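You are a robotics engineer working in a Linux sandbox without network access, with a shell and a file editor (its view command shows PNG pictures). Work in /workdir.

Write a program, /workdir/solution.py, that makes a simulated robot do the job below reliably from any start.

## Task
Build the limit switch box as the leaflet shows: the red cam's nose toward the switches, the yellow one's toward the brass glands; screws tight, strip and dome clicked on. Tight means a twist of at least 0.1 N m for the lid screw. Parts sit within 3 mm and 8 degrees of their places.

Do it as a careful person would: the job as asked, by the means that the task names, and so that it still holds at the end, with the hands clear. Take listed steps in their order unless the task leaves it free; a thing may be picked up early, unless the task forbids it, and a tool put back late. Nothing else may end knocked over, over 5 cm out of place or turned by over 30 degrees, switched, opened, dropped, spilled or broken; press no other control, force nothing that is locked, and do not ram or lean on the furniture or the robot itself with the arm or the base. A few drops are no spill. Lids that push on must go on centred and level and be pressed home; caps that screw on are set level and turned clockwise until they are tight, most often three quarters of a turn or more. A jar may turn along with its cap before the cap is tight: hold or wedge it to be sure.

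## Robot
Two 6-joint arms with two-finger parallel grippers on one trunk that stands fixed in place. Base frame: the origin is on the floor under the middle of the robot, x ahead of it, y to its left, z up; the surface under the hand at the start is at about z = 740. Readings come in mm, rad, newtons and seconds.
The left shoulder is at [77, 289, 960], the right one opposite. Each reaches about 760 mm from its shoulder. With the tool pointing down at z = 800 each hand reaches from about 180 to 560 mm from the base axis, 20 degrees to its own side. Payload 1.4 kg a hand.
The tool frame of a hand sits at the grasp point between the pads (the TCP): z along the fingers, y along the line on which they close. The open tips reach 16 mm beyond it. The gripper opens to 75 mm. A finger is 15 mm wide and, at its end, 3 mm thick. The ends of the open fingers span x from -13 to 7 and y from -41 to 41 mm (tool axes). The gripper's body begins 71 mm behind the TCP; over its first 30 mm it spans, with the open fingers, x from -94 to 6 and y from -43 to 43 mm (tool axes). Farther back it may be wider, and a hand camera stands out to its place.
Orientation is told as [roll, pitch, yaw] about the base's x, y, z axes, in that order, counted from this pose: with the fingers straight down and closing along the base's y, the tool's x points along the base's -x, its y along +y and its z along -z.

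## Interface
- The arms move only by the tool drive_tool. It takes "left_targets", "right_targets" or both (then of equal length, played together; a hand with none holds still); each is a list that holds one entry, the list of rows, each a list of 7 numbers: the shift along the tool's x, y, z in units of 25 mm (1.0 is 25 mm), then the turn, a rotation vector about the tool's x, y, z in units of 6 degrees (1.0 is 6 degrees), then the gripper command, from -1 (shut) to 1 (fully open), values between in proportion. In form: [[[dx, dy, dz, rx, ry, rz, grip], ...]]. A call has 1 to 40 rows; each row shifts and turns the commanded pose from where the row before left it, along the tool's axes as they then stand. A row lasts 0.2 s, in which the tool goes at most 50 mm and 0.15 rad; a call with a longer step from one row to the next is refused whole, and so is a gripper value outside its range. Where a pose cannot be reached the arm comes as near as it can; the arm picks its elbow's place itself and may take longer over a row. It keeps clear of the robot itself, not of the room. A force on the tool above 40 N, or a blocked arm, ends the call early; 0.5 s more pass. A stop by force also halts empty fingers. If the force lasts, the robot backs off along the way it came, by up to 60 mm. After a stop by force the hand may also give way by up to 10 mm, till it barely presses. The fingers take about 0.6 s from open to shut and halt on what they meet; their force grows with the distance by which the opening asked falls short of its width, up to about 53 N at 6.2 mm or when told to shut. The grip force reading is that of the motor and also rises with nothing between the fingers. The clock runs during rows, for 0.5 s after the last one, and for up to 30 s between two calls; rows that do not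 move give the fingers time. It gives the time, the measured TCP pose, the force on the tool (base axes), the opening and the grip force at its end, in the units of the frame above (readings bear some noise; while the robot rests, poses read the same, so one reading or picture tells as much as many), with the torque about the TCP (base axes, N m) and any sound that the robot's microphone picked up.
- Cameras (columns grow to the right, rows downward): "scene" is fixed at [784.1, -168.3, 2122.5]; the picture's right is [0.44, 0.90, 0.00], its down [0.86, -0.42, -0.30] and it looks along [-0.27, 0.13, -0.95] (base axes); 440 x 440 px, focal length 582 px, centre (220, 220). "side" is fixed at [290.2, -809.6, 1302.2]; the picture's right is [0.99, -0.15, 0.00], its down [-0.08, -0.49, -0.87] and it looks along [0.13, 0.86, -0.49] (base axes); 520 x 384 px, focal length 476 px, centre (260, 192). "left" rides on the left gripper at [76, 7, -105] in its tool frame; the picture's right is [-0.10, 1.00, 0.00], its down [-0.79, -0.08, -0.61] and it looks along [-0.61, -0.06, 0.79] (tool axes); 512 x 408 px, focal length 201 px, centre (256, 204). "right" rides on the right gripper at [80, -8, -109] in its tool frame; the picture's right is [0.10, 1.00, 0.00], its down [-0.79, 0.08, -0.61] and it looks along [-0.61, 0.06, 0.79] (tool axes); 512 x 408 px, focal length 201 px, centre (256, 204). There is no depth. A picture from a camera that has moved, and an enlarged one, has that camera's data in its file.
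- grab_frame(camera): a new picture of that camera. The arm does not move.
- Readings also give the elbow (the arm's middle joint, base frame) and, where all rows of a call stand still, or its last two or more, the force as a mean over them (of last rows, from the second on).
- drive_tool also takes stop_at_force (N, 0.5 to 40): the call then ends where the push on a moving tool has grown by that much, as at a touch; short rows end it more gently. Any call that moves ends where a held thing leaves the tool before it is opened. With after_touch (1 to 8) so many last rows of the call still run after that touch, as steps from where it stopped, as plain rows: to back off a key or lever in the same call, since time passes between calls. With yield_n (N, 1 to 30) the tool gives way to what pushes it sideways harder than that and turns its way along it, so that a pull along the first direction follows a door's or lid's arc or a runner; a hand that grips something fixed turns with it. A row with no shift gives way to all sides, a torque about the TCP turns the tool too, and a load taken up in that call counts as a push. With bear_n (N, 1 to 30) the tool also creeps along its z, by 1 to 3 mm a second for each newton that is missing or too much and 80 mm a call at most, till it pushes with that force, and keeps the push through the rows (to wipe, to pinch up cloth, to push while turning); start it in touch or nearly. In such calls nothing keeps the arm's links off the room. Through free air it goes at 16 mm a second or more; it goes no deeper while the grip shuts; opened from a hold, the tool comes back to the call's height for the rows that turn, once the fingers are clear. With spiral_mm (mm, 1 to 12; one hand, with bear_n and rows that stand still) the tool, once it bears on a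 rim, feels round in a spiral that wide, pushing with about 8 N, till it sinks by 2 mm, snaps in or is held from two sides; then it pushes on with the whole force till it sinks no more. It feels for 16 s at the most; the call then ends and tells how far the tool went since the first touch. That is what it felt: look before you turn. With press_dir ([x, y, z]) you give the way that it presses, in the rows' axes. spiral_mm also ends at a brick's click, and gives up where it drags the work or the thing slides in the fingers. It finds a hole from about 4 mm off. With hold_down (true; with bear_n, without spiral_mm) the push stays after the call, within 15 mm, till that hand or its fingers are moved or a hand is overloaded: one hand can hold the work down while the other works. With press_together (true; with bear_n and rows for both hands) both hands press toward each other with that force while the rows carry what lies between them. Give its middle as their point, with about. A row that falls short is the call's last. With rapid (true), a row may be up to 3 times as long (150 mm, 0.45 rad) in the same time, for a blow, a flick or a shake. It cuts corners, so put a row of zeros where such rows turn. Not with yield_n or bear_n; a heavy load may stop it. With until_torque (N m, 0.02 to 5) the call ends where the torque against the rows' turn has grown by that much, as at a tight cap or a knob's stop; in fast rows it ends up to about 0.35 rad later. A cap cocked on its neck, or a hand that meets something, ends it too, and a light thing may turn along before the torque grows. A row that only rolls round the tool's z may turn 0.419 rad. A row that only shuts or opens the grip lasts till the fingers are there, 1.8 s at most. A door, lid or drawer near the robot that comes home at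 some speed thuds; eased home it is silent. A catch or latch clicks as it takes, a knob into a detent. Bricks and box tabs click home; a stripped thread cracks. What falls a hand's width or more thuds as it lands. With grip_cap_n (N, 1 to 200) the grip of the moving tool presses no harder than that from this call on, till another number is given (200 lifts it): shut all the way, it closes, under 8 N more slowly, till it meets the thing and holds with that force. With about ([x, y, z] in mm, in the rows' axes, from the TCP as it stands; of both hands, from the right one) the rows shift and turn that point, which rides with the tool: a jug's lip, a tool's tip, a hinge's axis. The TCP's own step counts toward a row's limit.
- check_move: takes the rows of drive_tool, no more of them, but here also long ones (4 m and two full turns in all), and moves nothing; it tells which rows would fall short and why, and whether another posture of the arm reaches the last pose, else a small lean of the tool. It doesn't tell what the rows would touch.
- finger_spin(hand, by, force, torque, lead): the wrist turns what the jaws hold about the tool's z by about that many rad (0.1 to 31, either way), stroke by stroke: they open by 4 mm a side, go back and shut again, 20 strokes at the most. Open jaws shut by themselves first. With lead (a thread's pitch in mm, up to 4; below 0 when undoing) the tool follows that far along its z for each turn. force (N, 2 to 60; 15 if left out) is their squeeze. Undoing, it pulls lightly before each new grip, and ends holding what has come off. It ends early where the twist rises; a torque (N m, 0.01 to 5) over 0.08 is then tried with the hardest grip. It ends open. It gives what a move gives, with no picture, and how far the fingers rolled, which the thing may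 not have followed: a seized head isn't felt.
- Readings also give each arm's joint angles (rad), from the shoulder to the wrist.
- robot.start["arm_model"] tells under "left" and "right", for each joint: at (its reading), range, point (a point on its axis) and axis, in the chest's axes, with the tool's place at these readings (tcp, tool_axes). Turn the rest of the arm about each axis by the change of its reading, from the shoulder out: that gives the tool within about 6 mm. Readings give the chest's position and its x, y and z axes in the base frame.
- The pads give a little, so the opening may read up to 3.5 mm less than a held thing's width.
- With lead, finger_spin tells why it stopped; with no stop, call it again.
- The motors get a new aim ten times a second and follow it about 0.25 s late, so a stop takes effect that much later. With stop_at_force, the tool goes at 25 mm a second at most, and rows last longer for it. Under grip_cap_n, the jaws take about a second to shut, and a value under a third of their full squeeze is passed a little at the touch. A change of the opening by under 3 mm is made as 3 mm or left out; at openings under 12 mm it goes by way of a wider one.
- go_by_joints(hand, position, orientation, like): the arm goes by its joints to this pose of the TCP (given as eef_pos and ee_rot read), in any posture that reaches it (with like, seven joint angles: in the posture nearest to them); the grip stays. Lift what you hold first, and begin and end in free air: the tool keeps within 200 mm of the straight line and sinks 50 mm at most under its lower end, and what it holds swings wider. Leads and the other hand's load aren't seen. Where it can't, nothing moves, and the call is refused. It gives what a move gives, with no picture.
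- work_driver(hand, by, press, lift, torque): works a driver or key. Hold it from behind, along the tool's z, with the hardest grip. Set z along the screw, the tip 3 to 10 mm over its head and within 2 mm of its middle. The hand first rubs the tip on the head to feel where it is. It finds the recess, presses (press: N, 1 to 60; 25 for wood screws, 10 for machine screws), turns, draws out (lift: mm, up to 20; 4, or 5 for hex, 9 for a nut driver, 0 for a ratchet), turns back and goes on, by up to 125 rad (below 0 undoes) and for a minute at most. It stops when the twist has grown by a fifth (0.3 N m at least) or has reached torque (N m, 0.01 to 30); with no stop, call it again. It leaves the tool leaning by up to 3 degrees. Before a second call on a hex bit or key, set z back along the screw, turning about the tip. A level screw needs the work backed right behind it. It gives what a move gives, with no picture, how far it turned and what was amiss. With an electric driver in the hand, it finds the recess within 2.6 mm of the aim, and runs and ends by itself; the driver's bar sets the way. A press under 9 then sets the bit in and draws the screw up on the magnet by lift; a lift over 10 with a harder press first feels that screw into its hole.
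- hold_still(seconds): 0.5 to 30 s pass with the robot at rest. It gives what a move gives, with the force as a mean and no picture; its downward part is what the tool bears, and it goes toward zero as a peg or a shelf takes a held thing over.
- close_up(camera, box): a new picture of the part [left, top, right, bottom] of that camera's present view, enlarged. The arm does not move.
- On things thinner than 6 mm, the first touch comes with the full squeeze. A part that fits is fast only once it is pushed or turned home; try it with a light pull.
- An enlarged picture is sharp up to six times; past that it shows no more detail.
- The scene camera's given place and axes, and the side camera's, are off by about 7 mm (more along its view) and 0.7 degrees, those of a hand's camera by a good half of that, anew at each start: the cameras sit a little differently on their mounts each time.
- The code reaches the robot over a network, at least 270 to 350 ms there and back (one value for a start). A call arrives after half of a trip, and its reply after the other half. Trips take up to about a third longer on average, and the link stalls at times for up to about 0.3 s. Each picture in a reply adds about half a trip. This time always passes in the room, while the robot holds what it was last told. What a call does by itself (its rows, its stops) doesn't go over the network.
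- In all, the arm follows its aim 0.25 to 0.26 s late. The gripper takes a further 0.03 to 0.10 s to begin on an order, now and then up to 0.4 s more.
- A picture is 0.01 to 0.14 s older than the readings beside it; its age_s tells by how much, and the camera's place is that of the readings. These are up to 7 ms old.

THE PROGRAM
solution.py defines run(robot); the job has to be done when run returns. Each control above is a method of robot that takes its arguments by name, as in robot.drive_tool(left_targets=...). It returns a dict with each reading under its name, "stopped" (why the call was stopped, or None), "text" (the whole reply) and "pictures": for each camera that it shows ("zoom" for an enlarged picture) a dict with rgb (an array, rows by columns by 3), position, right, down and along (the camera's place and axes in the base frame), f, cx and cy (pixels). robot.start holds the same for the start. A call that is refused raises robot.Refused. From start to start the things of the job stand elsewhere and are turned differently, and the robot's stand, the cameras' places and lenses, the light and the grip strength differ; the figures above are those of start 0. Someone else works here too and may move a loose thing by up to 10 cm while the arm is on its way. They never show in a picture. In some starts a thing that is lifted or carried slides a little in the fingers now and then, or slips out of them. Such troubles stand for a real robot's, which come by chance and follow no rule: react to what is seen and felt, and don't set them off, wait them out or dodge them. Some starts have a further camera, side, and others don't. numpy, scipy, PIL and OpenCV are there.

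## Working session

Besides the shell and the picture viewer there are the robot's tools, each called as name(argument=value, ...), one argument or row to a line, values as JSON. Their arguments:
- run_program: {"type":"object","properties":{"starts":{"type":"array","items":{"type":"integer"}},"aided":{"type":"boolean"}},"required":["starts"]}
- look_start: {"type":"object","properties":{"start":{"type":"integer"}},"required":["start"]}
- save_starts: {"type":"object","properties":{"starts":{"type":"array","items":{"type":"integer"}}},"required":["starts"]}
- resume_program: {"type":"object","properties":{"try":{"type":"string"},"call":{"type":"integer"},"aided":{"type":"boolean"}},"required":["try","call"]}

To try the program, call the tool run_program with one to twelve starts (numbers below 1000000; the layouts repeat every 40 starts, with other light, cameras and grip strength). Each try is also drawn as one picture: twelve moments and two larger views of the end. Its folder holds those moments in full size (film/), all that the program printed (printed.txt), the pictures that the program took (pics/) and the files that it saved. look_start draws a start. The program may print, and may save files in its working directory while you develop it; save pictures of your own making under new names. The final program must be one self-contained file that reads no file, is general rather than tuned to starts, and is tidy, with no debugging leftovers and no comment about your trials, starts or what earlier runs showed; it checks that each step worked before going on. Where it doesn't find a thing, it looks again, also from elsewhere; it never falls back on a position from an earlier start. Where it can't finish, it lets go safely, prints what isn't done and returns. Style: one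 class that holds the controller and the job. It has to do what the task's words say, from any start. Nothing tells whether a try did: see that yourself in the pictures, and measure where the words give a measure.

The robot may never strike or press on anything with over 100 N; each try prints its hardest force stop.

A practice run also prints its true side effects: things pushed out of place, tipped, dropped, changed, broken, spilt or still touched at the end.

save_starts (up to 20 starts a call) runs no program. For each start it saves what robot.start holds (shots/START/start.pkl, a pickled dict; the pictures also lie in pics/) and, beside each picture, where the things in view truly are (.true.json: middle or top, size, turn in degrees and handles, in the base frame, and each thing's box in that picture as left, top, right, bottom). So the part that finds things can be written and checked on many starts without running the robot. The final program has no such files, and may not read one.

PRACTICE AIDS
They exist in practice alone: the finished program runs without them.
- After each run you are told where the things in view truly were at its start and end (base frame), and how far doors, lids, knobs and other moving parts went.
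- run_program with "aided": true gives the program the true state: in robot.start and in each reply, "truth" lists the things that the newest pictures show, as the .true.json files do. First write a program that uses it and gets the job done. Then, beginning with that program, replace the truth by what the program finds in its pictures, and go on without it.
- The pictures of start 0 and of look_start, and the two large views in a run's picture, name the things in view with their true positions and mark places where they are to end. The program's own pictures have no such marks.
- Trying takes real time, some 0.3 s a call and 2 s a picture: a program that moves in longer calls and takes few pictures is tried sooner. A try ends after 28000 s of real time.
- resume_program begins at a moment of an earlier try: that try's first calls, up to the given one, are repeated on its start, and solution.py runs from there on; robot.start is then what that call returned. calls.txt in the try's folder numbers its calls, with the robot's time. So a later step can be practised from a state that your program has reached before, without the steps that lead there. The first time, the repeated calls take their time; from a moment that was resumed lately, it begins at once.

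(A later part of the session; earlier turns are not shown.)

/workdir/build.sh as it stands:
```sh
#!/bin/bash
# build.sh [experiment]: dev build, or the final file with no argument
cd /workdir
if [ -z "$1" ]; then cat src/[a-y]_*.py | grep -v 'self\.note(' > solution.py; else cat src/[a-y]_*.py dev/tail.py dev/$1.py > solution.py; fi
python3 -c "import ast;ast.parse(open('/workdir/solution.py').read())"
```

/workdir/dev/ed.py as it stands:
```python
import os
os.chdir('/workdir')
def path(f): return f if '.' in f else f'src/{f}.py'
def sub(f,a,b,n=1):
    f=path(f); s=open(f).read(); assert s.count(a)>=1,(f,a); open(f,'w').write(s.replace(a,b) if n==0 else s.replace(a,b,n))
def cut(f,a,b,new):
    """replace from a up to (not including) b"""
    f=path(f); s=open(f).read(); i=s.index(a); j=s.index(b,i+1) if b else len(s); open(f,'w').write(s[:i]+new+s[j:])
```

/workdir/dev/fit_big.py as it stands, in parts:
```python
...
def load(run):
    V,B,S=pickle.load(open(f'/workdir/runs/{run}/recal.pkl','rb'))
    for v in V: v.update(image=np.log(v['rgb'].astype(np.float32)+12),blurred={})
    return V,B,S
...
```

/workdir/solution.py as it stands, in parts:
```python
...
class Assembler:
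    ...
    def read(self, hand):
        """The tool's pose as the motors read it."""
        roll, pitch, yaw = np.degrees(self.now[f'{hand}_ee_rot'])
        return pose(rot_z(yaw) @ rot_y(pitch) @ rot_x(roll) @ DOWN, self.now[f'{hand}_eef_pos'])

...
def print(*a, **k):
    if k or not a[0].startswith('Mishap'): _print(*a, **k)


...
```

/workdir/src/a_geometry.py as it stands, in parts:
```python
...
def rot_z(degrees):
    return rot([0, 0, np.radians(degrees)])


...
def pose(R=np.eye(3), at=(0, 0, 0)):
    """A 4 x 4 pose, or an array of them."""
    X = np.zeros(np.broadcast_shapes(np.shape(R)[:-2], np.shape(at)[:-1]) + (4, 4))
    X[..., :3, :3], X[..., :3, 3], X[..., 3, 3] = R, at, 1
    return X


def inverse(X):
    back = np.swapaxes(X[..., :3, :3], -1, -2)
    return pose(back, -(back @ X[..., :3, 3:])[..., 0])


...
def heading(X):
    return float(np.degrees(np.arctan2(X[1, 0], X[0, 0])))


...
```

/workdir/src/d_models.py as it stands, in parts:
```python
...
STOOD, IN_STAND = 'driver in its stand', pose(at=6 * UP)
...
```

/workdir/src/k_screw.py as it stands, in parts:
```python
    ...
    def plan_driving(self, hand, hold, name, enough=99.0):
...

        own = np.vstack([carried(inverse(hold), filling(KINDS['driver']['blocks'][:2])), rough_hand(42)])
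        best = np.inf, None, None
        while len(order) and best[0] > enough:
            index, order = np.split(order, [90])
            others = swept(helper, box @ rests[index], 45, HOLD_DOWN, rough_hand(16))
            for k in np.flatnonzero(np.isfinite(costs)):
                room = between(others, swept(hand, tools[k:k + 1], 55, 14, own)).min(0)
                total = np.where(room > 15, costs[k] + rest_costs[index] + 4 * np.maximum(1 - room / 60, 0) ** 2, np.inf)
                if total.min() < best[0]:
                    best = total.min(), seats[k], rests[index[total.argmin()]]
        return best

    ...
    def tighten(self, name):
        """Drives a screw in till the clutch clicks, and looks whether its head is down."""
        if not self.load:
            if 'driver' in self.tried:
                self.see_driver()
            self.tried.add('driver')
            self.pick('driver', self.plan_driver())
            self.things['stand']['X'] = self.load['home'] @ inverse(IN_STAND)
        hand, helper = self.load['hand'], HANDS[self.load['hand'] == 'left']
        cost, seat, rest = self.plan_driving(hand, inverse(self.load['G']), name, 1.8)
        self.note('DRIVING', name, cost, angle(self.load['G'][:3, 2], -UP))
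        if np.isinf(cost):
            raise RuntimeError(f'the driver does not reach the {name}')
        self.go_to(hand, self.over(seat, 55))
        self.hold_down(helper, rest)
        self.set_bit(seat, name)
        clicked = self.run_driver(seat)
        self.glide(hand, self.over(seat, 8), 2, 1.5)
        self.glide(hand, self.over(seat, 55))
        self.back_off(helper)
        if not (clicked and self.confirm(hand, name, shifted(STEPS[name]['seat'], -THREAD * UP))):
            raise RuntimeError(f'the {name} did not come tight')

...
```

```bash
cd /workdir/dev; cat > e_tmp.py <<'E'
from ed import *
sub('k_screw','''            self.things['stand']['X'] = self.load['home'] @ inverse(IN_STAND)
''','''            stand = self.load['home'] @ inverse(IN_STAND)
            turned_by = (heading(stand) - heading(self.things['stand']['X']) + 90) % 180 - 90
            self.things['stand']['X'] = stand @ pose(rot_z(np.clip(turned_by, -15, 15) - turned_by))
''')
sub('k_screw','4 * np.maximum(1 - room / 60, 0) ** 2','8 * np.maximum(1 - room / 60, 0) ** 2')
E
python3 e_tmp.py; grep -n "def heading" -A3 ../src/*.py; export OMP_NUM_THREADS=1 OPENBLAS_NUM_THREADS=1; (python3 t_dry.py 37 38 39 0 > /tmp/d1.txt 2>&1 & python3 t_dry.py 1 2 3 4 > /tmp/d2.txt 2>&1; wait); cut -c1-200 /tmp/d1.txt /tmp/d2.txt | tail -40
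```

```text
../src/a_geometry.py:118:def heading(X):
../src/a_geometry.py-119-    return float(np.degrees(np.arctan2(X[1, 0], X[0, 0])))
../src/a_geometry.py-120-
../src/a_geometry.py-121-
37 cells21 [18.8>0.2 360,10 ] The box is built. vant [64, 0] calls 407 1120s cpu 46s
38 cells21 [14.3>1.3 380,-50 ] The box is built. vant [62, 0] calls 392 1087s cpu 41s
39 cells21 [34.4>3.3 350,-70 ] [1.6>1.0 370,50 ] The box is built. vant [64, 0] calls 428 1190s cpu 50s
0 cells21 [29.7>0.6 420,50 ] The box is built. vant [62, 0] calls 385 1068s cpu 40s
1 cells21 [15.1>1.4 430,60 ] The box is built. vant [64, 0] calls 408 1138s cpu 41s
2 cells21 [17.0>1.7 440,30 ] The box is built. vant [62, 0] calls 390 1102s cpu 44s
3 cells21 [14.0>1.0 360,-60 ] The box is built. vant [62, 0] calls 389 1081s cpu 50s
4 cells21 [8.2>2.7 370,-80 ] [2.3>1.2 360,20 ] The box is built. vant [64, 0] calls 430 1175s cpu 49s
```

```bash
cd /workdir; ./build.sh; wc solution.py; python3 -m pyflakes solution.py 2>&1 | head; awk 'length>130' solution.py | wc -l; awk 'length>120' solution.py | wc -l;  awk '{print length}' solution.py | sort -n | tail -5; cat > /tmp/unused.py <<'E'
import ast,collections,re
src=open('/workdir/solution.py').read(); t=ast.parse(src)
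words=collections.Counter(re.findall(r'\w+',src))
for n in ast.walk(t):
    if isinstance(n,(ast.FunctionDef,ast.ClassDef)) and words[n.name]<2: print('unused def',n.name)
for n in t.body:
    if isinstance(n,ast.Assign):
        for x in ast.walk(n):
            if isinstance(x,ast.Name) and isinstance(x.ctx,ast.Store) and words[x.id]<2: print('unused const',x.id)
    if isinstance(n,(ast.Import,ast.ImportFrom)):
        for a in n.names:
            if words[a.asname or a.name]<2: print('unused import',a.name)
for f in ast.walk(t):
    if isinstance(f,ast.FunctionDef):
        st={x.id for x in ast.walk(f) if isinstance(x,ast.Name) and isinstance(x.ctx,ast.Store)}|{a.arg for a in f.args.args}
        ld={x.id for x in ast.walk(f) if isinstance(x,ast.Name) and isinstance(x.ctx,ast.Load)}
        u=st-ld-{'_','self'}
        if u: print(f.name,u)
attrs=collections.Counter(re.findall(r'self\.(\w+)',src))
print([a for a,c in attrs.items() if c==1 and f'def {a}' not in src])
E
python3 /tmp/unused.py
```

```text
  2601  17274 139442 solution.py
python3.13: No module named pyflakes
10
68
133
134
137
138
138
unused def run
unused def __init__
best_fit {'hop'}
sight_base {'misses'}
wish {'q'}
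[]
```

```bash
cd /workdir; cat src/g_sight.py src/i_plan.py
```

```text
    # ------------------------------------------------------------ looking

    def look(self, hand, point, radius):
        """An enlarged picture of what lies within radius of the point."""
        lens = dict(self.lens[hand], camera=self.tool(hand) @ self.mount[hand])
        across = swing(UP, point - lens['camera'][:3, 3])
        pixels = project(lens, point + np.c_[ring(radius, n=8), np.zeros(8)] @ across.T)
        frame = np.array(lens['rgb'].shape[1::-1])
        half = frame / 2 * np.clip((np.ptp(pixels, axis=0) / frame).max(), 1 / 6, 1)
        middle = np.clip((pixels.min(0) + pixels.max(0)) / 2, half, frame - half)
        box = [int(round(edge)) for edge in np.r_[middle - half, middle + half]]
        picture = self.listen(self.robot.close_up(camera=hand, box=box))['pictures']['zoom']
        read = camera_pose(picture) @ inverse(self.stated_mount[hand])
        tool = true_pose(self.arms[hand], read)
        blockers = np.vstack([fingers_at(round(self.width(hand)))['faces'], prism(rect(52, 60, -44), -100, -62)['faces']])
        view = make_view(picture, tool @ self.mount[hand])
        view['tint'][:2] = self.tints[hand]
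        return dict(view, blockers=apply(tool, blockers), hand=hand, read=read, tool=tool)

    def vantage(self, hands, point, span, wish, but=()):
        """Takes a hand's camera to where it sees the point from span mm away, and tells which hand.

        wish gives a cost to rows of viewing directions and motor angles.
        """
        options = []
        for hand in hands:
            arm, count = self.arms[hand], 700
            outward = np.arctan2(*(point - arm['root'])[1::-1])
            pitch, lean, roll, aside, ahead, far = self.dice.uniform(-1, 1, (6, count))
            R = (axis_turns(2, outward) @ axis_turns(1, pitch - 0.2) @ axis_turns(0, 0.7 * lean)
                 @ axis_turns(2, 1.9 * roll) @ DOWN)
            along = (R @ unit(np.c_[-0.2 + 0.06 * ahead, 0.25 * aside, np.ones(count)])[..., None])[..., 0]
            eyes = point - along * span * (1 + 0.15 * far[:, None])
            q, slack = motor_joints(arm, pose(R, eyes - R @ self.mount[hand][:3, 3]))
            cost = wish(along, q) + 0.1 * np.linalg.norm(q - self.joints(hand), axis=1) + 0.4 * (hand in self.parked)
            best = [k for k in np.argsort(cost) if slack[k] > 0.06][:160]
            if best:
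                sight = np.linspace(eyes[best], point - 15 * along[best], 16, axis=1)
                sight = np.concatenate([sight, np.broadcast_to(np.linspace(10, 5, 16)[:, None], (len(best), 16, 1))], -1)
                free = (self.room(hand, q[best]) > MARGIN) & (
                    clearance(sight, [(np.eye(4), TRUNK), *self.obstacles(but)], 0) > 0)
                options += [(cost[k], hand, q[k]) for k in np.array(best)[free]]
        for _, hand, q in sorted(options, key=lambda option: option[0])[:5]:
            if self.travel(hand, q):
                return hand
        return None

    def facing(self, view, but=()):
        """The view with the known things in it as blockers."""
        eye, faces = view['camera'][:3, 3], [view['blockers'], prism(rect(125, 440, 38), 785, 855)['faces']]
        middle, corner = rays(view, [np.array(view['rgb'].shape[1::-1]) / 2, (0, 0)])
        for other, thing in self.things.items():
            low, high = bounds(KINDS[thing['kind']]['blocks'])
            toward = apply(thing['X'], (low + high) / 2) - eye
            extent = np.degrees(np.linalg.norm(high - low) / 2 / np.linalg.norm(toward))
            if other not in (*but, *PLATES) and angle(toward, middle) < angle(corner, middle) + extent:
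                faces.append(apply(thing['X'], model_of(thing['kind'])['faces']))
        return dict(view, blockers=np.vstack(faces))

    # ------------------------------------------------------------ getting to know the arms

    def measure_fingers(self, hand):
        """Finds how the camera sits on the hand, from pictures of the open fingers before the table."""
        views, side = [], 1 if hand == 'left' else -1
        for turn in (0.5, -0.1, -0.6):
            self.travel(hand, np.array([side * turn, 0.15, 1.45, 1.45, 0, -side * turn]))
            view = self.look(hand, apply(self.tool(hand), [-10, 0, 0]), 55)
            views.append(dict(moved_view(view, inverse(view['tool'])), blockers=np.zeros((0, 4, 3))))
        fingers, ray = fingers_at(round(self.width(hand))), -unit(self.mount[hand][:3, 3])
        middle = fingers['point'].mean(0)
        guesses = [pose(at=apply(X, middle) - middle) for depth in range(-20, 21, 5)
                   for X in search(fingers, [pose(at=depth * ray)], views[0], 20, 1)]
        X, score, _ = best_fit(fingers, guesses, views, 5, prior=(np.eye(4), firmness(12, 0.33)))
        self.note('fingers', hand, score, gap(np.eye(4), X))
        if score > 0.4:
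            self.mount[hand] = inverse(X) @ self.mount[hand]
        return score > 0.4

    def sight_base(self, hand, span):
        """Looks at the base from a posture unlike the earlier ones, and fits the arms' errors anew."""
        def wish(along, q):
            novelty = np.min([np.linalg.norm((q - earlier) * [2, 2, 2, 1, 1, 0.6], axis=1) for earlier in stations], 0)
            return 4 * np.maximum(along[:, 2] + 0.7, 0) - np.minimum(novelty, 2)

        base, model, stations = self.things['base'], model_of('base'), self.stations[hand]
        middle = apply(base['X'], 50 * UP)
        if not self.vantage([hand], middle, span, wish, ['base']):
            return False
        reach = 110 if len(stations) < 3 else 45
        stations.append(self.joints(hand))
        view = self.facing(self.look(hand, middle, 90 + reach), ['base'])
        guesses = search(model, [base['X'] @ pose(rot_z(turn)) for turn in (-10, 0, 10)], view, reach, 3)
        if not guesses:
            return False
        X = best_fit(model, guesses, [view], 10, 0.8, hops=3)[0]
        view = self.facing(self.look(hand, apply(X, 50 * UP), 95), ['base'])
        half_turn = pose(rot_z(180))
        fits = [best_fit(model, [X @ turn], [view], 4, 0.35, hops=4) for turn in (np.eye(4), half_turn)]
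        X, score = max((fits[0][0], fits[0][1]), (fits[1][0] @ half_turn, fits[1][1]), key=lambda fit: fit[1])
        self.note('sight', hand, fits[0][1], fits[1][1], gap(base['X'], X))
        if score < 0.4:
            return False
        base['lead'] += fits[0][1] - fits[1][1]
        self.sightings.append((hand, view['read'], inverse(view['tool']) @ X))
        base['X'], misses = calibrate(self.arms, self.sightings, base['X'])
        self.note('misses', np.abs(misses).mean(0), np.abs(misses).max(0))
        return True

    def learn_arms(self, span, count):
        for hand in HANDS[::-1]:
            seen = sum(self.sight_base(hand, span) for _ in range(count))
            if seen < count - 1 and sum(self.sight_base(hand, span) for _ in range(count)) + seen < count - 1:
                raise LookupError(f'the {hand} camera lost sight of the base')

    # ------------------------------------------------------------ planning a grip

    def trouble(self, hand, tools, openings, rises, but, press=0, least=0.7):
        """What it costs to work at each tool pose, coming down from the rises above it and pressing by so many N.

        It is infinite where a joint's limit is near, or less than the least room is left.
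        """
        arm = self.arms[hand]
        room, slack = np.full(len(tools), FAR), np.where(tools[:, 2, 2] < -0.4, 1.0, 0.0)
        openings = np.broadcast_to(np.round(openings), len(tools))
        for rise, shut_by in [*[(rise, 0) for rise in rises], (rises[0], 8)]:
            left = np.flatnonzero((room > least) & (slack > 0.05))
            q, spare = motor_joints(arm, shifted(tools[left], rise * way_out(tools[left])))
            if press and rise == rises[0]:
                aim = q - press * wind_up(arm, q)
                guard = clearance(self.arm_balls(hand, aim, hand_balls(20))[1], [(np.eye(4), GUARDED)], 0)
                spare = np.where(guard > 0, np.minimum(spare, joint_room(arm, aim) + 0.04), 0)
            slack[left] = np.minimum(slack[left], spare)
            for opening in set(openings[left]):
                these = (openings[left] == opening) & (spare > 0.05)
                if these.any():
                    gaps = self.room(hand, q[these], hand_balls(opening - shut_by), but)
                    room[left[these]] = np.minimum(room[left[these]], gaps)
        cost = 1.5 * np.maximum(1 - room / 7, 0) ** 2 + 25 * np.maximum(0.3 - slack, 0) ** 2 + 2 * (1 + tools[:, 2, 2])
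        cost += 3 * np.maximum(0.7 - room, 0)
        for off in (tools - tool for which, tool in self.mishaps if which == hand):
            cost += 2 * np.exp(-(off[:, :2, 3] ** 2).sum(1) / 60 ** 2 - (off[:, :3, :3] ** 2).sum((1, 2)) / 0.6 ** 2)
        return np.where((room > least) & (slack > 0.05), cost, np.inf)

    def blindness(self, hand, tools, costs, point, but):
        """The costs of these tool poses, raised where the point is hidden from the hand's camera."""
        index = np.flatnonzero(np.isfinite(costs))
        sight = point + ((tools[index] @ self.mount[hand])[:, None, :3, 3] - point) * np.geomspace(0.05, 1, 22)[:, None]
        room = clearance(np.concatenate([sight, 0 * sight[..., :1]], -1), [(np.eye(4), TRUNK), *self.obstacles(but)], 0)
        return costs + np.bincount(index, np.clip(1.5 - 0.5 * room, 0, 3), len(costs))

    def pick_costs(self, hand, name, X, index, askew=False):
        """For these holds of a part at X: the cost of picking it up, and its twin pose that allows this."""
        kind_ = self.things[name]['kind']
        tools, widths, costs = (column[index] for column in holds(kind_, askew))
        twins = X @ KINDS[kind_]['twins']
        at = (twins[:, None] @ tools).reshape(-1, 4, 4)
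        cost = self.trouble(hand, at, np.tile(np.minimum(widths + 11, WIDE), len(twins)), (0, HOVER, 10, 30), [name],
                            least=0.7 - 4.5 * askew)
        cost = self.blindness(hand, shifted(at, 20 * UP), cost, apply(X, model_of(kind_)['middle']), [name, *PLATES])
        cost = cost.reshape(len(twins), -1)
        return cost.min(0) + costs, twins[cost.argmin(0)]

    def seat_costs(self, hand, name, tools, widths):
        """For these holds of a part: the cost of bringing it to its seat, and the twin seat that allows this."""
        step, box = STEPS[name], self.things['base']['X']
        seats = step['seat'] @ KINDS[step['kind']]['twins']
        at = (box @ seats[:, None] @ tools).reshape(-1, 4, 4)
        level = np.abs(at[:, 2, 1]) < 0.1
        cost = np.full(len(at), np.inf)
        cost[level] = self.trouble(hand, at[level], np.tile(widths + 7, len(seats))[level],
                                   (-2.5 * step['click'], step['clear'] + 30, 8, 20, 40), [name], 20 * step['click'])
        if name in SCREWS:
            mouth = apply(box @ step['seat'], step['entry'] * UP)
            cost = self.blindness(hand, shifted(at, step['entry'] * UP), cost, mouth, [name])
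        if name == 'lid':
            eyes = (inverse(box) @ at @ self.mount[hand])[:, :3, 3]
            cost += 3 * np.maximum(1 - distance(KINDS['lid']['blocks'][:1], eyes * [1, 1, 0]) / 45, 0) ** 2
        eye_level = at[:, 2, :3] @ unit(self.mount[hand][:3, 3] - 12 * UP)
        cost = (cost + 14 * step['click'] * (1 + at[:, 2, 2]) + 10 * np.maximum(0.65 - eye_level, 0) ** 2).reshape(len(seats), -1)
        return cost.min(0), seats[cost.argmin(0)]

    def plan_lean(self, hand, name, G):
        """A cost, and the lean in the fingers with which a screw goes best to its seat, give or take 5 degrees."""
        leans = np.arange(-20, 21, 5)
        costs = self.seat_costs(hand, name, inverse(leant(G, leans)), np.full(len(leans), 11))[0]
        costs = (costs[:-2] + costs[1:-1] + costs[2:]) / 3
        return costs.min(), leans[1 + costs.argmin()]

    def plan_swing(self, hand, G, side):
        """For swinging a screw to this side: a cost, the way out from the lid's boss, and the tool's pose about the head."""
        hold = pose(rot_z(90 - 90 * side) @ DOWN) @ pose(at=-apply(G, HEAD * UP))
        frames = pose(axis_turns(2, np.radians(np.arange(0, 360, 15))))
        costs = self.trouble(hand, self.things['base']['X'] @ frames @ shifted(hold, (40, 0, 112)), 11, (0, 40), SCREWS)
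        return costs.min(), frames[costs.argmin()], hold

    def upending_cost(self, hand, name, head=11 * UP):
        """What it costs to swing a screw upright about this place in the fingers, and to bring it to its seat."""
        G = pose(rot_x(180), head + HEAD * UP)
        return self.plan_lean(hand, name, G)[0] + 0.5 * max(self.plan_swing(hand, G, side)[0] for side in BOTH)

    def settled(self, name):
        """A part's pose, raised or lowered till it rests on the table or a plate."""
        X = self.things[name]['X']
        points = apply(X, model_of(self.things[name]['kind'])['point'])
        plates = [(self.things[plate]['X'], KINDS[plate]['blocks']) for plate in PLATES if plate in self.things]
        shifts = np.arange(-8, 8, 0.25)
        room = clearance(np.c_[points, np.zeros(len(points))] + shifts[:, None, None] * [0, 0, 1, 0], plates)
        return shifted(X, shifts[np.argmax(room > 0.4)] * UP) if room[0] < 0.4 < room[-1] else X

    def plan(self, name, site=None, askew=False):
        """The best next move of a part: to its seat, or to a spot where it can be taken better; or else away from this site."""
        kind_, X, options = STEPS[name]['kind'], self.settled(name), [dict(cost=np.inf)]
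        tools, widths, costs = holds(kind_)
        picks = {hand: self.pick_costs(hand, name, X, slice(None), askew) for hand in HANDS}
        seats = {hand: self.seat_costs(hand, name, tools, widths) for hand in HANDS}
        for hand, (cost, _) in seats.items() if name in SCREWS else ():
            cost += min(0.5 * self.upending_cost(hand, name), 5)
            swings = (np.abs(leaning(inverse(tools))) < 80) & (widths == 11)
            heads = np.round(inverse(tools) @ [0, 0, HEAD, 1], 1)[:, :3] + 0.0
            for head in np.unique(heads[swings], axis=0):
                these = swings & (heads == head).all(1)
                cost[these] = np.minimum(cost[these], 0.5 + self.upending_cost(hand, name, head))

        def option(hand, k, cost, **goal):
            tool, width, _ = (column[k] for column in holds(kind_, askew))
            return dict(cost=cost, hand=hand, tool=tool, width=width, twin=inverse(X) @ picks[hand][1][k], askew=askew, **goal)

        def cheapest(cost, count=60):
            index = np.argsort(cost + self.dice.uniform(0, 1.5, len(cost)))[:count]
            return index[np.isfinite(cost[index])]

        @functools.cache
        def takes(hand, *row):
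            """Cheap holds that keep the hand off the table at a pose of the part with this third row."""
            index = cheapest(picks[hand][0], 500)
            balls = carried(KINDS[kind_]['twins'][:, None] @ holds(kind_, askew)[0][index], hand_balls(0))
            return index[(balls @ [*row[:3], -1]).min(-1).max(0) > TABLE - row[3]][:60]

        for hand in HANDS if site is None and not askew else ():
            cost = picks[hand][0] + seats[hand][0]
            options.append(option(hand, cost.argmin(), cost.min(), seat=seats[hand][1][cost.argmin()]))
        gives = {hand: cheapest(seats[hand][0] + costs) for hand in HANDS}
        for put, lying, cost in self.stopovers(name, site):
            least = min(option['cost'] for option in options)
            ways = {hand: takes(hand, *put[2].round(3)) for hand in HANDS}
            if least < REGRIP + cost or not any(map(len, ways.values())):
                continue
            onward = min([30 + 10 * (1 - abs(lying[2, :3] @ KINDS[kind_]['rests'][0][2])), *(
                (self.pick_costs(hand, name, lying, index)[0] + seats[hand][0][index]).min()
                for hand, index in gives.items() if len(index))])
            for hand, index in ways.items():
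                if len(index) and onward < least - REGRIP - cost:
                    put_cost, poses = self.pick_costs(hand, name, put, index, askew)
                    total = 0.5 * (picks[hand][0][index] + put_cost) + onward + REGRIP + cost
                    options.append(option(hand, index[total.argmin()], total.min(), put=poses[total.argmin()]))
        best = min(options, key=lambda option: option['cost'])
        if np.isinf(best['cost']) and askew:
            raise RuntimeError(f'no grip reaches the {name}')
        return best if np.isfinite(best['cost']) else self.plan(name, site, True)

    def stopovers(self, name, site=None):
        """Poses on free spots at which a part could be let go: each with how it will then lie, and a cost."""
        kind_ = STEPS[name]['kind']
        radius = model_of(kind_)['radius']
        grid = np.array([(x, y, TABLE + 4) for x in range(290, 510, 15) for y in range(-400, 401, 15)], float)
        spot = np.array([(x, y, 0, 0) for x in range(-99, 100, 9) for y in range(-99, 100, 9) if np.hypot(x, y) < radius + 12], float)
        rims = grid[:, None] + np.c_[ring(radius + 10, n=8), np.zeros(8)]
        on_plate = self.taken(rims.reshape(-1, 3), but=[other for other in self.things if other not in PLATES]).reshape(-1, 8)
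        grid[:, 2] = TABLE + 8 * on_plate.all(1)
        free = clearance(np.c_[grid + 3 * UP, 0 * grid[:, 0]][:, None] + spot, self.obstacles([name]), 0) > 0
        free &= ~self.taken(grid + 4 * UP, radius + 22, [name, *PLATES])
        free &= apply(inverse(self.edge), grid)[:, 0] > max(radius, 55)
        if site is not None:
            free &= np.linalg.norm(grid - site[:3, 3], axis=1) > radius + 140
        merit = np.where(free, self.dice.uniform(0, 20, len(grid)) - 0.3 * np.abs(grid[:, 0] - 360), -np.inf)
        spots = []
        for y in (0, 170, -170, 0, 330, -330):
            best = np.argmax(merit - 0.5 * np.abs(grid[:, 1] - y))
            if np.isfinite(merit[best]):
                spots.append(grid[best])
            merit[np.linalg.norm(grid - grid[best], axis=1) < 60] = -np.inf
        (usual, *others), as_it_is = KINDS[kind_]['rests'], self.things[name]['X'][:3, :3]
        ways, upright = [(usual, usual, 0)], abs(as_it_is[2] @ usual[2])
        if upright < 0.985:
            ways += [(lean @ usual, usual, 3) for turn in (22, -22) for lean in (rot_x(turn), rot_y(turn))]
        ways += [(rest, rest, 5) for rest in others] + [(as_it_is, usual if upright > 0.8 else as_it_is, 15)]
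        for (R, rest, cost), spot, turn in itertools.product(ways, spots, range(0, 360, 45)):
            spin = rot_z(turn + self.dice.uniform(0, 45))
            yield *(shifted(resting(kind_, spin @ way, spot), (spot[2] - TABLE + 0.5) * UP) for way in (R, rest)), cost

    def plan_aside(self):
        """Where the load can be let go as it is held, if need be from a little above the table."""
        hand, name = self.load['hand'], self.load['name']
        spots = [*self.stopovers(name), (self.load['home'], None, 1)]
        puts, costs = zip(*[(shifted(put, drop * UP) @ twin, cost + drop) for put, _, cost in spots
                            for twin in KINDS[self.load['kind']]['twins'] for drop in (0, 5, 12)])
        costs = costs + self.trouble(hand, np.array(puts) @ inverse(self.load['G']), self.load['width'] + 9, (0, HOVER), [name])
        if np.isinf(costs.min()):
            raise RuntimeError(f'there is no spot to put the {name} down')
        return puts[costs.argmin()]

    def site_trouble(self, site, cleared):
        """How much harder than usual the near parts are to take, and the screws to put in, with the box standing there."""
        known, self.things = self.things, {name: dict(thing) for name, thing in self.things.items() if name not in cleared}
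        self.move_box(site)
        near = [name for name in self.loose() if size(gap(site, self.things[name]['X']), 0) < 180]
        costs = [min(self.pick_costs(hand, name, self.settled(name), slice(1, None, 3))[0].min() for hand in HANDS) for name in near]
        self.things['lid'] = dict(kind='lid', X=site @ STEPS['lid']['seat'])
        costs += [2 * min(self.upending_cost(hand, name) for hand in HANDS) - 1 for name in SCREWS]
        self.things = known
        return np.clip(np.array(costs) - 3, 0, [4] * len(near) + [12, 12]).sum()

    def sites(self):
        """Where the base stands and could stand: poses, costs, and for each the parts that are in the way."""
        X, loose = self.things['base']['X'], self.loose()
        x, y, turn = np.array([(*X[:2, 3], heading(X)), *itertools.product(
            range(290, 481, 10), range(-170, 211, 10), (10, 25, 40, 55, 190, 205, 220, 235))]).T
        sites = pose(axis_turns(2, np.radians(turn)), np.c_[x, y, np.full(len(x), TABLE)])
        foot = carried(sites, np.array([(a, b, 4, 0) for a in range(-70, 71, 20) for b in (-42, 0, 42)], float))
        bulk = carried(sites, filling(np.array([block(88, 50, 0, 32)])))
        overhang = np.maximum(-apply(inverse(self.edge), foot[..., :3])[..., 0].min(1), 0)
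        rooms = np.array([clearance(bulk, self.obstacles(set(self.things) - {name}), 0) for name in loose]).T
        in_way = (rooms < 12) & (np.arange(len(sites)) > 0)[:, None]
        room = np.minimum(np.where(in_way, FAR, rooms).min(1), clearance(bulk, self.obstacles(['base', *STEPS, *PLATES]), 0))
        costs = ((x - 375) / 70) ** 2 + ((y - 60) / 130) ** 2 + (((turn + 62) % 180 - 90) / 22) ** 2
        costs += 3 * (1 - room / FAR) ** 2 + (overhang / 12) ** 2 + 2.5 * in_way.sum(1)
        costs[1:][((room < 10) | (overhang > 25) | (clearance(foot, self.obstacles(['base', *STEPS]), 0) < 8))[1:]] = np.inf
        return sites, costs, [list(itertools.compress(loose, row)) for row in in_way]

    def plan_site(self):
        """A move of the base to where both arms can work on it; None if it stands well."""
        X, (sites, costs, in_way) = self.things['base']['X'], self.sites()
        cost_at = functools.cache(lambda k: costs[k] + self.site_trouble(sites[k], in_way[k]))
        worth = cost_at(0) - 1.5 + 10 * (angle(X[:3, 2], UP) > 2.5)
        better, best = np.argsort(costs)[:(costs < worth).sum()], dict(cost=np.inf)
        tools, widths, _ = holds('base')
        for hand in HANDS if len(better) else ():
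            picks = self.pick_costs(hand, 'base', X, slice(None))[0]
            index = np.flatnonzero(picks < picks.min() + 4)
            for k in better[np.unique((len(better) * np.linspace(0, 0.999, 60) ** 3).astype(int))] if len(index) else ():
                move = 0.3 * (picks[index] + self.pick_costs(hand, 'base', sites[k], index)[0])
                if costs[k] + move.min() < best['cost'] - 0.3 and cost_at(k) < min(worth, best['cost'] - move.min()):
                    best = dict(cost=cost_at(k) + move.min(), hand=hand, tool=tools[index[move.argmin()]], width=widths[0],
                                twin=np.eye(4), put=sites[k], in_way=in_way[k])
        self.note('SITE', cost_at(0), best['cost'], X[:2, 3], heading(X), best.get('put', X)[:2, 3], heading(best.get('put', X)), best.get('in_way'))
        return best if 'put' in best else None
```

```bash
cd /workdir; cat src/a_geometry.py src/b_arm.py
```

```text
import functools
import itertools
import re

import cv2
import numpy as np
from scipy.optimize import least_squares
from scipy.sparse.csgraph import dijkstra

HANDS = ('left', 'right')
BOTH = (-1, 1)
TABLE = 740.0
UP = np.array([0.0, 0.0, 1.0])
DOWN = np.diag([-1.0, 1.0, -1.0])       # tool axes with the fingers straight down


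# ---------------------------------------------------------------- poses

def rot(vector):
    return cv2.Rodrigues(np.asarray(vector, float))[0]


def rot_x(degrees):
    return rot([np.radians(degrees), 0, 0])


def rot_y(degrees):
    return rot([0, np.radians(degrees), 0])


def rot_z(degrees):
    return rot([0, 0, np.radians(degrees)])


def rotvec(R):
    """Rotation vector of a rotation matrix."""
    w = np.array([R[2, 1] - R[1, 2], R[0, 2] - R[2, 0], R[1, 0] - R[0, 1]]) / 2
    sine, cosine = np.linalg.norm(w), (np.trace(R[:3, :3]) - 1) / 2
    if cosine < -0.99:
        return cv2.Rodrigues(np.ascontiguousarray(R[:3, :3]))[0].ravel()
    return w * (np.arctan2(sine, cosine) / sine if sine > 1e-9 else 1.0)


def pose(R=np.eye(3), at=(0, 0, 0)):
    """A 4 x 4 pose, or an array of them."""
    X = np.zeros(np.broadcast_shapes(np.shape(R)[:-2], np.shape(at)[:-1]) + (4, 4))
    X[..., :3, :3], X[..., :3, 3], X[..., 3, 3] = R, at, 1
    return X


def inverse(X):
    back = np.swapaxes(X[..., :3, :3], -1, -2)
    return pose(back, -(back @ X[..., :3, 3:])[..., 0])


def apply(X, points):
    return np.asarray(points, float) @ X[:3, :3].T + X[:3, 3]


def shifted(X, by):
    return pose(X[..., :3, :3], X[..., :3, 3] + by)


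def nudged(X, step):
    """X shifted by step[:3] and turned about its own origin by step[3:], in the outer axes."""
    return pose(rot(step[3:]) @ X[:3, :3], X[:3, 3] + step[:3])


def gap(X, Y):
    """The step that nudges X into Y."""
    return np.r_[Y[:3, 3] - X[:3, 3], rotvec(Y[:3, :3] @ X[:3, :3].T)]


def size(step, lever):
    """How far a step moves a point that lies lever mm from the origin, roughly."""
    return float(np.linalg.norm(np.r_[step[:3], lever * step[3:]]))


def firmness(mm, degrees, axes=np.eye(3), about=np.zeros(3)):
    """A 6 x 6 matrix that holds a pose to within so many mm and degrees, along and about the axes.

    The mm hold for the point to which about leads from the pose's origin.
    """
    J = np.kron(np.eye(2), axes.T)
    J[:3, 3:] = cross(about, axes.T)
    return J.T @ np.diag(np.r_[mm * np.ones(3), np.radians(degrees) * np.ones(3)] ** -2) @ J


def loosened(firm, mm, degrees):
    """A firmness, after errors of so many mm and degrees have been added."""
    return np.linalg.inv(np.linalg.inv(firm) + np.linalg.inv(firmness(mm, degrees)))


def unit(v):
    v = np.asarray(v, float)
    return v / np.maximum(np.linalg.norm(v, axis=-1, keepdims=True), 1e-12)


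def cross(a, b):
    return np.stack([a[..., 1] * b[..., 2] - a[..., 2] * b[..., 1],
                     a[..., 2] * b[..., 0] - a[..., 0] * b[..., 2],
                     a[..., 0] * b[..., 1] - a[..., 1] * b[..., 0]], -1)


def angle(a, b):
    """Angle between two directions, in degrees."""
    return float(np.degrees(np.arccos(np.clip(unit(a) @ unit(b), -1, 1))))


def swing(a, b):
    """The shortest rotation that takes direction a to direction b."""
    axis = cross(unit(a), unit(b))
    if np.linalg.norm(axis) < 1e-9:
        axis = cross(unit(a), unit([0.3, 0.5, 0.7]))
    return rot(unit(axis) * np.radians(angle(a, b)))


def heading(X):
    return float(np.degrees(np.arctan2(X[1, 0], X[0, 0])))


# ---------------------------------------------------------------- shapes

def ring(radius, x=0.0, y=0.0, n=24):
    a = np.arange(n) * 2 * np.pi / n
    return np.c_[x + radius * np.cos(a), y + radius * np.sin(a)]


def rect(half_x, half_y, x=0.0, y=0.0, corner=0.0, n=5):
    signs = [(1, 1), (-1, 1), (-1, -1), (1, -1)]
    if corner == 0:
        return np.array(signs) * [half_x, half_y] + [x, y]
    points = []
    for k, (sx, sy) in enumerate(signs):
        a = (k + np.linspace(0, 1, n)) * np.pi / 2
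        points.append(np.c_[x + sx * (half_x - corner) + corner * np.cos(a),
                            y + sy * (half_y - corner) + corner * np.sin(a)])
    return np.vstack(points)


def loft(*levels, colour=None, at=None, weight=1.0):
    """A body through (outline, height) levels.

    It has four-cornered faces, and edges: rows of the two ends and the normals of the two faces.
    """
    V = np.array([np.c_[outline, np.full(len(outline), z)] for outline, z in levels])
    top = np.tile(UP, (1, V.shape[1], 1))
    W = np.roll(V, -1, 1)
    N = unit(cross(W[1:] - V[:-1], V[1:] - W[:-1]))
    faces = [np.stack([V[:-1], W[:-1], W[1:], V[1:]], 2).reshape(-1, 4, 3), fan(V[0, ::-1]), fan(V[-1])]
    around = np.stack([V, W, np.vstack([-top, N]), np.vstack([N, top])], 2).reshape(-1, 4, 3)
    upward = np.stack([V[:-1], V[1:], np.roll(N, 1, 1), N], 2).reshape(-1, 4, 3)
    return placed(dict(faces=np.vstack(faces), edges=np.vstack([around, upward]), colour=colour, weight=weight), at)


def fan(outline):
    if len(outline) == 4:
        return outline[None]
    middle = np.broadcast_to(outline.mean(0), outline.shape)
    return np.stack([middle, outline, np.roll(outline, -1, 0), np.roll(outline, -2, 0)], 1)[::2]


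def prism(outline, low, high, **options):
    return loft((outline, low), (outline, high), **options)


def turned(*profile, x=0.0, y=0.0, n=32, **options):
    """A body of revolution through (radius, height) pairs."""
    return loft(*[(ring(radius, x, y, n), z) for radius, z in profile], **options)


def mark(outline, z, colour=None, at=None, weight=1.0):
    """A patch on a face that looks along z: a hole's mouth, a stripe, a label."""
    V = np.c_[outline, np.full(len(outline), z + 0.14 * bool(colour))]
    normal = np.broadcast_to(UP, V.shape)
    edges = np.stack([V, np.roll(V, -1, 0), normal, 0 * normal], 1)
    faces = fan(V) if colour else np.zeros((0, 4, 3))
    return placed(dict(faces=faces, edges=edges, colour=colour, weight=weight), at)


def placed(body, at):
    if at is None:
        return body
    edges = body['edges'] @ at[:3, :3].T
    edges[:, :2] += at[:3, 3]
    return dict(body, faces=apply(at, body['faces']), edges=edges)


def block(half_x, half_y, low, high, x=0.0, y=0.0, corner=0.0):
    """An upright box with round corners, to keep clear of."""
    return [x, y, (low + high) / 2, half_x - corner, half_y - corner, (high - low) / 2, corner]


def post(radius, low, high, x=0.0, y=0.0):
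    return block(radius, radius, low, high, x, y, radius)


def face_normals(faces):
    """Normals as long as twice the faces' areas."""
    return cross(faces[:, 2] - faces[:, 0], faces[:, 3] - faces[:, 1])


def spread(sizes, count):
    """Spreads count samples evenly over pieces of these sizes: each one's piece and place in it."""
    ends = np.cumsum(sizes)
    along = (np.arange(count) + 0.5) * ends[-1] / count
    index = np.searchsorted(ends, along)
    return index, np.clip(1 - (ends[index] - along) / sizes[index], 0.02, 0.98)[:, None]


def shape(bodies, spacing, layout=None):
    """Joins bodies and spreads points along their edges and over their coloured faces."""
    faces = np.vstack([body['faces'][:0 if body.get('clear') else None] for body in bodies])
    edges = np.vstack([body['edges'] for body in bodies])
    weights = np.concatenate([np.full(len(body['edges']), body['weight']) for body in bodies])
    length = np.linalg.norm(edges[:, 1] - edges[:, 0], axis=1) * (weights > 0)
    index, t = layout = layout or spread(length, int(length.sum() / spacing))
    a, b, n1, n2 = edges[index].transpose(1, 0, 2)
    spots, facing, colours = np.zeros((0, 3)), np.zeros((0, 3)), []
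    for body in (body for body in bodies if body['colour']):
        normals = face_normals(body['faces'])
        area = np.linalg.norm(normals, axis=1) / 2
        face, u = spread(area, int(1.5 * np.sqrt(area.sum()) / spacing) + 1)
        u, v = 0.1 + 0.8 * u, 0.1 + 0.8 * (np.arange(len(u))[:, None] * 0.618 % 1)
        p, q, r, s = body['faces'][face].transpose(1, 0, 2)
        spots = np.vstack([spots, (1 - v) * ((1 - u) * p + u * q) + v * ((1 - u) * s + u * r)])
        facing, colours = np.vstack([facing, unit(normals[face])]), colours + [body['colour']] * len(face)
    return dict(faces=faces, point=a + t * (b - a), tangent=unit(b - a), n1=n1, n2=n2, layout=layout,
                sharp=(n1 * n2).sum(1) < 0.8, weight=weights[index],
                spot=spots, facing=facing, colour=np.array(colours))


# ---------------------------------------------------------------- pictures

def camera_pose(picture):
    u, _, v = np.linalg.svd(np.array([picture['right'], picture['down'], picture['along']], float).T)
    return pose(u @ v, picture['position'])


def make_view(picture, camera):
    """A picture with its camera's pose; blockers are faces known to stand in the way."""
    image = np.log(picture['rgb'].astype(np.float32) + 12)
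    return dict(rgb=picture['rgb'], image=image, blurred={}, camera=camera, f=picture['f'],
                centre=np.array([picture['cx'], picture['cy']]) - 0.5, blockers=np.zeros((0, 4, 3)),
                tint=np.array([0, 0, np.median(image[::4, ::4, 1])], np.float32))


def moved_view(view, X):
    """The view in another frame; X takes points from the old frame to the new one."""
    return dict(view, camera=X @ view['camera'], blockers=apply(X, view['blockers']))


def project(view, points):
    local = apply(inverse(view['camera']), points)
    return local[..., :2] / np.maximum(local[..., 2:], 1.0) * view['f'] + view['centre']


def rays(view, pixels):
    flat = (np.asarray(pixels, float) - view['centre']) / view['f']
    return np.concatenate([flat, np.ones_like(flat[..., :1])], -1) @ view['camera'][:3, :3].T


def on_level(view, pixels, z):
    """Where the rays through these pixels meet the level z."""
    eye, along = view['camera'][:3, 3], rays(view, pixels)
    return eye + along * ((z - eye[2]) / np.minimum(along[..., 2], -1e-3))[..., None]


def in_frame(view, pixels, margin=0):
    height, width = view['rgb'].shape[:2]
    return ((pixels >= margin) & (pixels <= [width - 1 - margin, height - 1 - margin])).all(-1)


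def hidden(points, faces, eye):
    """Which points have one of the faces between them and the eye."""
    F = faces - eye
    normal = unit(face_normals(F))
    offset = (normal * F[:, 0]).sum(1)
    front = offset < -1e-6
    F, normal, offset = F[front], normal[front], offset[front]
    P = (points - eye).astype(np.float32)
    inside = P @ normal.T.astype(np.float32) < (offset - 0.12).astype(np.float32)
    for k in range(4):
        inside &= P @ cross(F[:, k], F[:, (k + 1) % 4]).T.astype(np.float32) <= 0
    return inside.any(1)


def in_sight(view, points):
    return in_frame(view, project(view, points)) & ~hidden(points, view['blockers'], view['camera'][:3, 3])


def visible_edges(model, X, view, limit=700):
    """Indices of the model's edge points that the view shows with the model at X, and how far they are thinned."""
    eye = apply(inverse(X), view['camera'][:3, 3])
    toward = unit(eye - model['point'])
    one, two = (toward * model['n1']).sum(1), (toward * model['n2']).sum(1)
    outline = (one > 0) != (two > 0)
    index = np.flatnonzero((outline | model['sharp']) & (np.maximum(one, two) > np.where(model['sharp'], 0.08, 0)))
    index = index[in_frame(view, project(view, apply(X, model['point'][index])), 3)]
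    stride = len(index) // (2 * limit) + 1
    index = index[::stride]
    faces = np.vstack([model['faces'], apply(inverse(X), view['blockers'])])
    return index[~hidden(model['point'][index], faces, eye)], stride


def find_steps(view, pixels, normals, reach, keep=4):
    """The strongest steps in colour across each pixel, within reach: their offsets and strengths."""
    pitch = max(1, int(round(reach / 9)))
    if pitch not in view['blurred']:
        view['blurred'][pitch] = cv2.GaussianBlur(view['image'], (0, 0), 0.55 * pitch)
    count = int(np.ceil(reach / pitch)) + 2
    line = pixels[:, None] + np.arange(-count, count + 1)[:, None] * pitch * normals[:, None]
    side = normals[:, None, ::-1] * [-1.5, 1.5] * pitch
    profile = sum(cv2.remap(view['blurred'][pitch], (line + k * side).astype(np.float32), None,
                            cv2.INTER_LINEAR, borderMode=cv2.BORDER_REPLICATE) for k in (-1, 0, 1)) / 3
    change = profile[:, 2:] - profile[:, :-2]
    grey = change.mean(2, keepdims=True)
    slope = np.sqrt(grey[..., 0] ** 2 + 1.5 * ((change - grey) ** 2).sum(2))
    before, here, after = slope[:, :-2], slope[:, 1:-1], slope[:, 2:]
    peak = np.where((here > before) & (here >= after), here, 0)
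    where = np.arange(2 - count, count - 1) + 0.5 * (before - after) / np.minimum(before - 2 * here + after, -1e-6)
    best = np.argsort(-peak, 1)[:, :keep]
    peak, where = np.take_along_axis(peak, best, 1), np.take_along_axis(where, best, 1)
    return np.where(peak > 0, where, 0) * pitch, peak ** 2 / (peak ** 2 + 0.07 ** 2)


def match_edges(model, X, view, reach, limit=700):
    """Pairs the model's visible edge points with steps in the picture up to reach mm away."""
    index, stride = visible_edges(model, X, view, limit)
    if len(index) < 4:
        return None
    points = apply(X, model['point'][index])
    pixels = project(view, points)
    along = project(view, points + model['tangent'][index] @ X[:3, :3].T * 0.1) - pixels
    normals = unit(along)[:, ::-1] * [-1, 1]
    scale = view['f'] / np.median(apply(inverse(view['camera']), points)[:, 2])
    offsets, strength = find_steps(view, pixels, normals, max(reach * scale, 3))
    return dict(view=view, index=index, stride=stride, normals=normals, scale=scale, strength=strength,
                weight=model['weight'][index], steps=(pixels * normals).sum(1)[:, None] + offsets)


def edge_errors(match, points, width):
    """Per edge point: its error in mm, how far to trust it, and the error's slope along a shift."""
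    view, normals = match['view'], match['normals']
    local = apply(inverse(view['camera']), points)
    flat = local[:, :2] / local[:, 2:]
    errors = (match['steps'] - ((flat * view['f'] + view['centre']) * normals).sum(1)[:, None]) / match['scale']
    width = max(width, 0.7 / match['scale'])
    likely = match['strength'] * np.exp(-0.5 * (errors / width) ** 2)
    total = likely.sum(1) + 1e-9
    slope = np.c_[normals, -(normals * flat).sum(1)] * (view['f'] / match['scale'] / local[:, 2:])
    return ((likely * errors).sum(1) / total, total / (total + 0.15) * match['weight'] / width ** 2,
            slope @ view['camera'][:3, :3].T, likely.max(1))


def fit_pose(model, X, views, reach, fine=0.2, prior=None, limit=700):
    """Moves the model from X till its edges lie on those in the views.

    prior is a pose and a 6 x 6 firmness that holds the fit near it. Returns the pose, the share
    of the edges that found a match, and the firmness of the result.
    """
    width, score, H = reach / 2, 0.0, np.zeros((6, 6))
    damping = np.diag([1, 1, 1] + 3 * [np.var(model['point'], 0).sum()])
    while True:
        matches = [m for m in (match_edges(model, X, v, 2.5 * width, limit) for v in views) if m]
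        if not matches:
            return X, 0.0, np.zeros((6, 6))
        for shrink in (1.0, 0.85, 0.7, 0.6) if width > fine else (1.0,) * 4:
            H, g, found, count = np.zeros((6, 6)), np.zeros(6), 0.0, 0.0
            for match in matches:
                points = apply(X, model['point'][match['index']])
                error, trust, slope, quality = edge_errors(match, points, max(width * shrink, fine))
                J = np.c_[slope, cross(points - X[:3, 3], slope)]
                trust = trust * min(1.0, 60 / len(trust))
                H += (J.T * trust) @ J
                g += (J.T * trust) @ error
                found += quality @ match['weight']
                count += match['weight'].sum()
            firm = H + damping * 0.02 / width ** 2
            if prior is not None:
                firm, g = firm + prior[1], g + prior[1] @ gap(X, prior[0])
            X, score = nudged(X, np.linalg.solve(firm, g)), found / count
        if width <= fine:
            return X, score, H
        width = max(width * 0.5, fine)


# ---------------------------------------------------------------- the arm
# Joints are counted alike for both arms: swing, shoulder, elbow, wrist pitch, wrist lean, roll.

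USUAL_SAG = np.array([0, 0.05, 0.1, 0.3, 0.2, 0.3])     # degrees per unit of weight moment
STIFFNESS = np.array([78, 78, 80, 13, 9.5, 9]) * 1e3    # N mm per rad by which a joint is off its aim


def arm_geometry(model, chest):
    """Link lengths and joint limits out of the robot's arm model."""
    real = [0, 1, 3, 4, 5, 6]
    at, limits, point, axis = (np.array(model[key], float)[real] for key in ('at', 'range', 'point', 'axis'))
    outward = cross(axis[1], UP)
    wrist = point[4] + axis[4] * ((point[5] - point[4]) @ axis[4])
    forearm = point[3] - point[2]
    side = -np.sign(axis[0, 2])
    sign, zero = np.array([-side, 1, 1, 1, side, side]), np.array([0, 0, 0, 0, np.pi / 2, 0])
    return dict(errors=np.array([np.zeros(6), USUAL_SAG]), sign=sign, zero=zero,
                limits=np.sort((limits - zero[:, None]) * sign[:, None], 1),
                root=np.r_[point[0, :2], point[1, 2]] + chest, offset=(point[1] - point[0]) @ outward,
                upper=np.linalg.norm(point[2] - point[1]), fore=np.linalg.norm(forearm),
                bend=at[1] + at[2] - np.arctan2(forearm @ outward, forearm[2]),
                drop=np.linalg.norm(wrist - point[3]), wrist=np.array(model['tool_axes']) @ (wrist - model['tcp']))


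def axis_turns(axis, angles):
    """Rotations about one coordinate axis, for an array of angles."""
    R = np.zeros(np.shape(angles) + (3, 3))
    i, j = (axis + 1) % 3, (axis + 2) % 3
    R[..., axis, axis] = 1
    R[..., i, i] = R[..., j, j] = np.cos(angles)
    R[..., j, i] = np.sin(angles)
    R[..., i, j] = -R[..., j, i]
    return R


def forward(arm, q):
    """Tool poses and the places of shoulder, elbow, wrist pitch and wrist, for joint angles q."""
    q = np.asarray(q, float)
    pitch = q[..., 1] + q[..., 2] + q[..., 3]
    slant = np.stack([0 * pitch + np.pi / 2, q[..., 1], q[..., 1] + q[..., 2] - arm['bend'], pitch], -1)
    length = np.array([arm['offset'], arm['upper'], arm['fore'], arm['drop']])
    out, up = np.cumsum(length * np.sin(slant), -1), np.cumsum(length * np.cos(slant), -1)
    chain = arm['root'] + np.stack([out * np.cos(q[..., :1]), out * np.sin(q[..., :1]), up], -1)
    R = (axis_turns(2, q[..., 0]) @ axis_turns(1, pitch - np.pi) @ axis_turns(0, q[..., 4])
         @ axis_turns(2, q[..., 5]) @ DOWN)
    return pose(R, chain[..., 3, :] - R @ arm['wrist']), chain


def joint_room(arm, q):
    return np.minimum(q - arm['limits'][:, 0], arm['limits'][:, 1] - q).min(-1)


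def backward(arm, X, limited=True):
    """Joint angles for tool poses X, and the room (rad) left to the nearest limit: below 0 out of reach."""
    wrist = X[..., :3, 3] + X[..., :3, :3] @ arm['wrist'] - arm['root']
    turn = np.arctan2(wrist[..., 1], wrist[..., 0])
    M = axis_turns(2, -turn) @ X[..., :3, :3] @ DOWN
    lean, roll = -np.arcsin(np.clip(M[..., 1, 2], -1, 1)), np.arctan2(M[..., 1, 0], M[..., 1, 1])
    pitch = np.arctan2(M[..., 0, 2], M[..., 2, 2]) + np.pi
    out = np.hypot(wrist[..., 0], wrist[..., 1]) - arm['offset'] - arm['drop'] * np.sin(pitch)
    up = wrist[..., 2] - arm['drop'] * np.cos(pitch)
    a, b = arm['upper'], arm['fore']
    cosine = (out ** 2 + up ** 2 - a ** 2 - b ** 2) / (2 * a * b)
    fold = np.arccos(np.clip(cosine, -1, 1))
    shoulder = np.arctan2(out, up) - np.arctan2(b * np.sin(fold), a + b * np.cos(fold))
    elbow = fold + arm['bend']
    q = np.stack([turn, shoulder, elbow, pitch - shoulder - elbow, lean, roll], -1)
    room = np.where(cosine < 1, 0.5 * (fold - 0.3), 0.85 - cosine)
    return q, np.minimum(room, joint_room(arm, q)) if limited else room


def weight_moments(arm, q):
    """How hard the arm's own weight turns each joint, in rough units."""
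    X, chain = forward(arm, q)
    hand = X[..., :3, 3] + X[..., :3, :3] @ [-35.0, 0, -110]
    side = axis_turns(2, q[..., 0])[..., :, 1]
    lean = (axis_turns(2, q[..., 0]) @ axis_turns(1, q[..., 1:4].sum(-1) - np.pi))[..., :, 0]

    def moment(axis, joint, *masses):
        return sum(m * (axis * cross(p - chain[..., joint, :], -UP)).sum(-1) for m, p in masses) / 100

    elbow, wrist = chain[..., 1, :], chain[..., 2, :]
    return np.stack([0 * q[..., 0], moment(side, 0, (1, hand), (0.6, wrist), (0.9, elbow)),
                     moment(side, 1, (1, hand), (0.6, wrist)), moment(side, 2, (1, hand)),
                     moment(lean, 3, (1, hand)), moment(-X[..., :3, 2], 3, (1, hand))], -1)


def joint_errors(arm, q):
    """True joint angles less read ones: an offset, and a sag under the arm's weight."""
    return np.radians(arm['errors'][0] + arm['errors'][1] * weight_moments(arm, q))


def true_pose(arm, read):
    q = backward(arm, read)[0]
    return forward(arm, q + joint_errors(arm, q))[0]


def motor_joints(arm, X):
    """The angles that the motors read when the tool truly is at X, and the room left to their limits."""
    true, room = backward(arm, X, limited=False)
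    q = true - joint_errors(arm, true - joint_errors(arm, true))
    return q, np.minimum(np.minimum(room, joint_room(arm, q)), 0.5 * (q[..., 2] - arm['bend'] - 0.3))


def wind_up(arm, q):
    """How far beyond q the motors must aim for each newton with which the fingertips are to pull straight up."""
    heights = forward(arm, q[..., None, :] + 1e-5 * np.eye(7, 6))[0][..., 2, :] @ [0, 0, 10, 1]
    return (heights[..., :6] - heights[..., 6:]) / 1e-5 / STIFFNESS


def circling(radii):
    """Level offsets that go round once in four rows. They keep the joints from sticking."""
    turn = np.arange(len(radii)) * np.pi / 2
    return np.c_[np.cos(turn), np.sin(turn), 0 * turn] * np.array(radii)[:, None]


def calibrate(arms, sightings, base):
    """Finds each arm's joint errors, and the base's pose, from sightings of the standing base.

    A sighting is a hand, its read pose, and the base's pose in the frame of its fingers.
    """
    hands, middle = list(arms), pose(at=50 * UP)
    base = pose(rot_z(heading(base)), [*base[:2, 3], TABLE])

    def misses(values):
        for k, hand in enumerate(hands):
            arms[hand]['errors'] = values[12 * k:12 * k + 12].reshape(2, 6)
        B = nudged(base, np.r_[values[-4:-1], 0, 0, np.radians(values[-1])])
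        rows = []
        for hand in hands:
            own = [sighting[1:] for sighting in sightings if sighting[0] == hand]
            if own:
                read, seen = np.array(own).transpose(1, 0, 2, 3)
                rows += [gap(B @ middle, X) * [1, 1, 1, 230, 230, 230] for X in true_pose(arms[hand], read) @ seen @ middle]
        return B, np.array(rows)

    usual = np.r_[np.tile(np.r_[np.zeros(6), USUAL_SAG], len(hands)), np.zeros(4)]
    spread_ = np.r_[np.tile([1.5, 2, 2, 3, 3, 3, 1, .06, .1, .3, .3, .4], len(hands)), 50, 50, 0.5, 10]
    fit = least_squares(lambda values: np.r_[misses(values)[1].ravel(), 0.8 * (values - usual) / spread_],
                        usual, loss='soft_l1', f_scale=1.2)
    return misses(fit.x)
```

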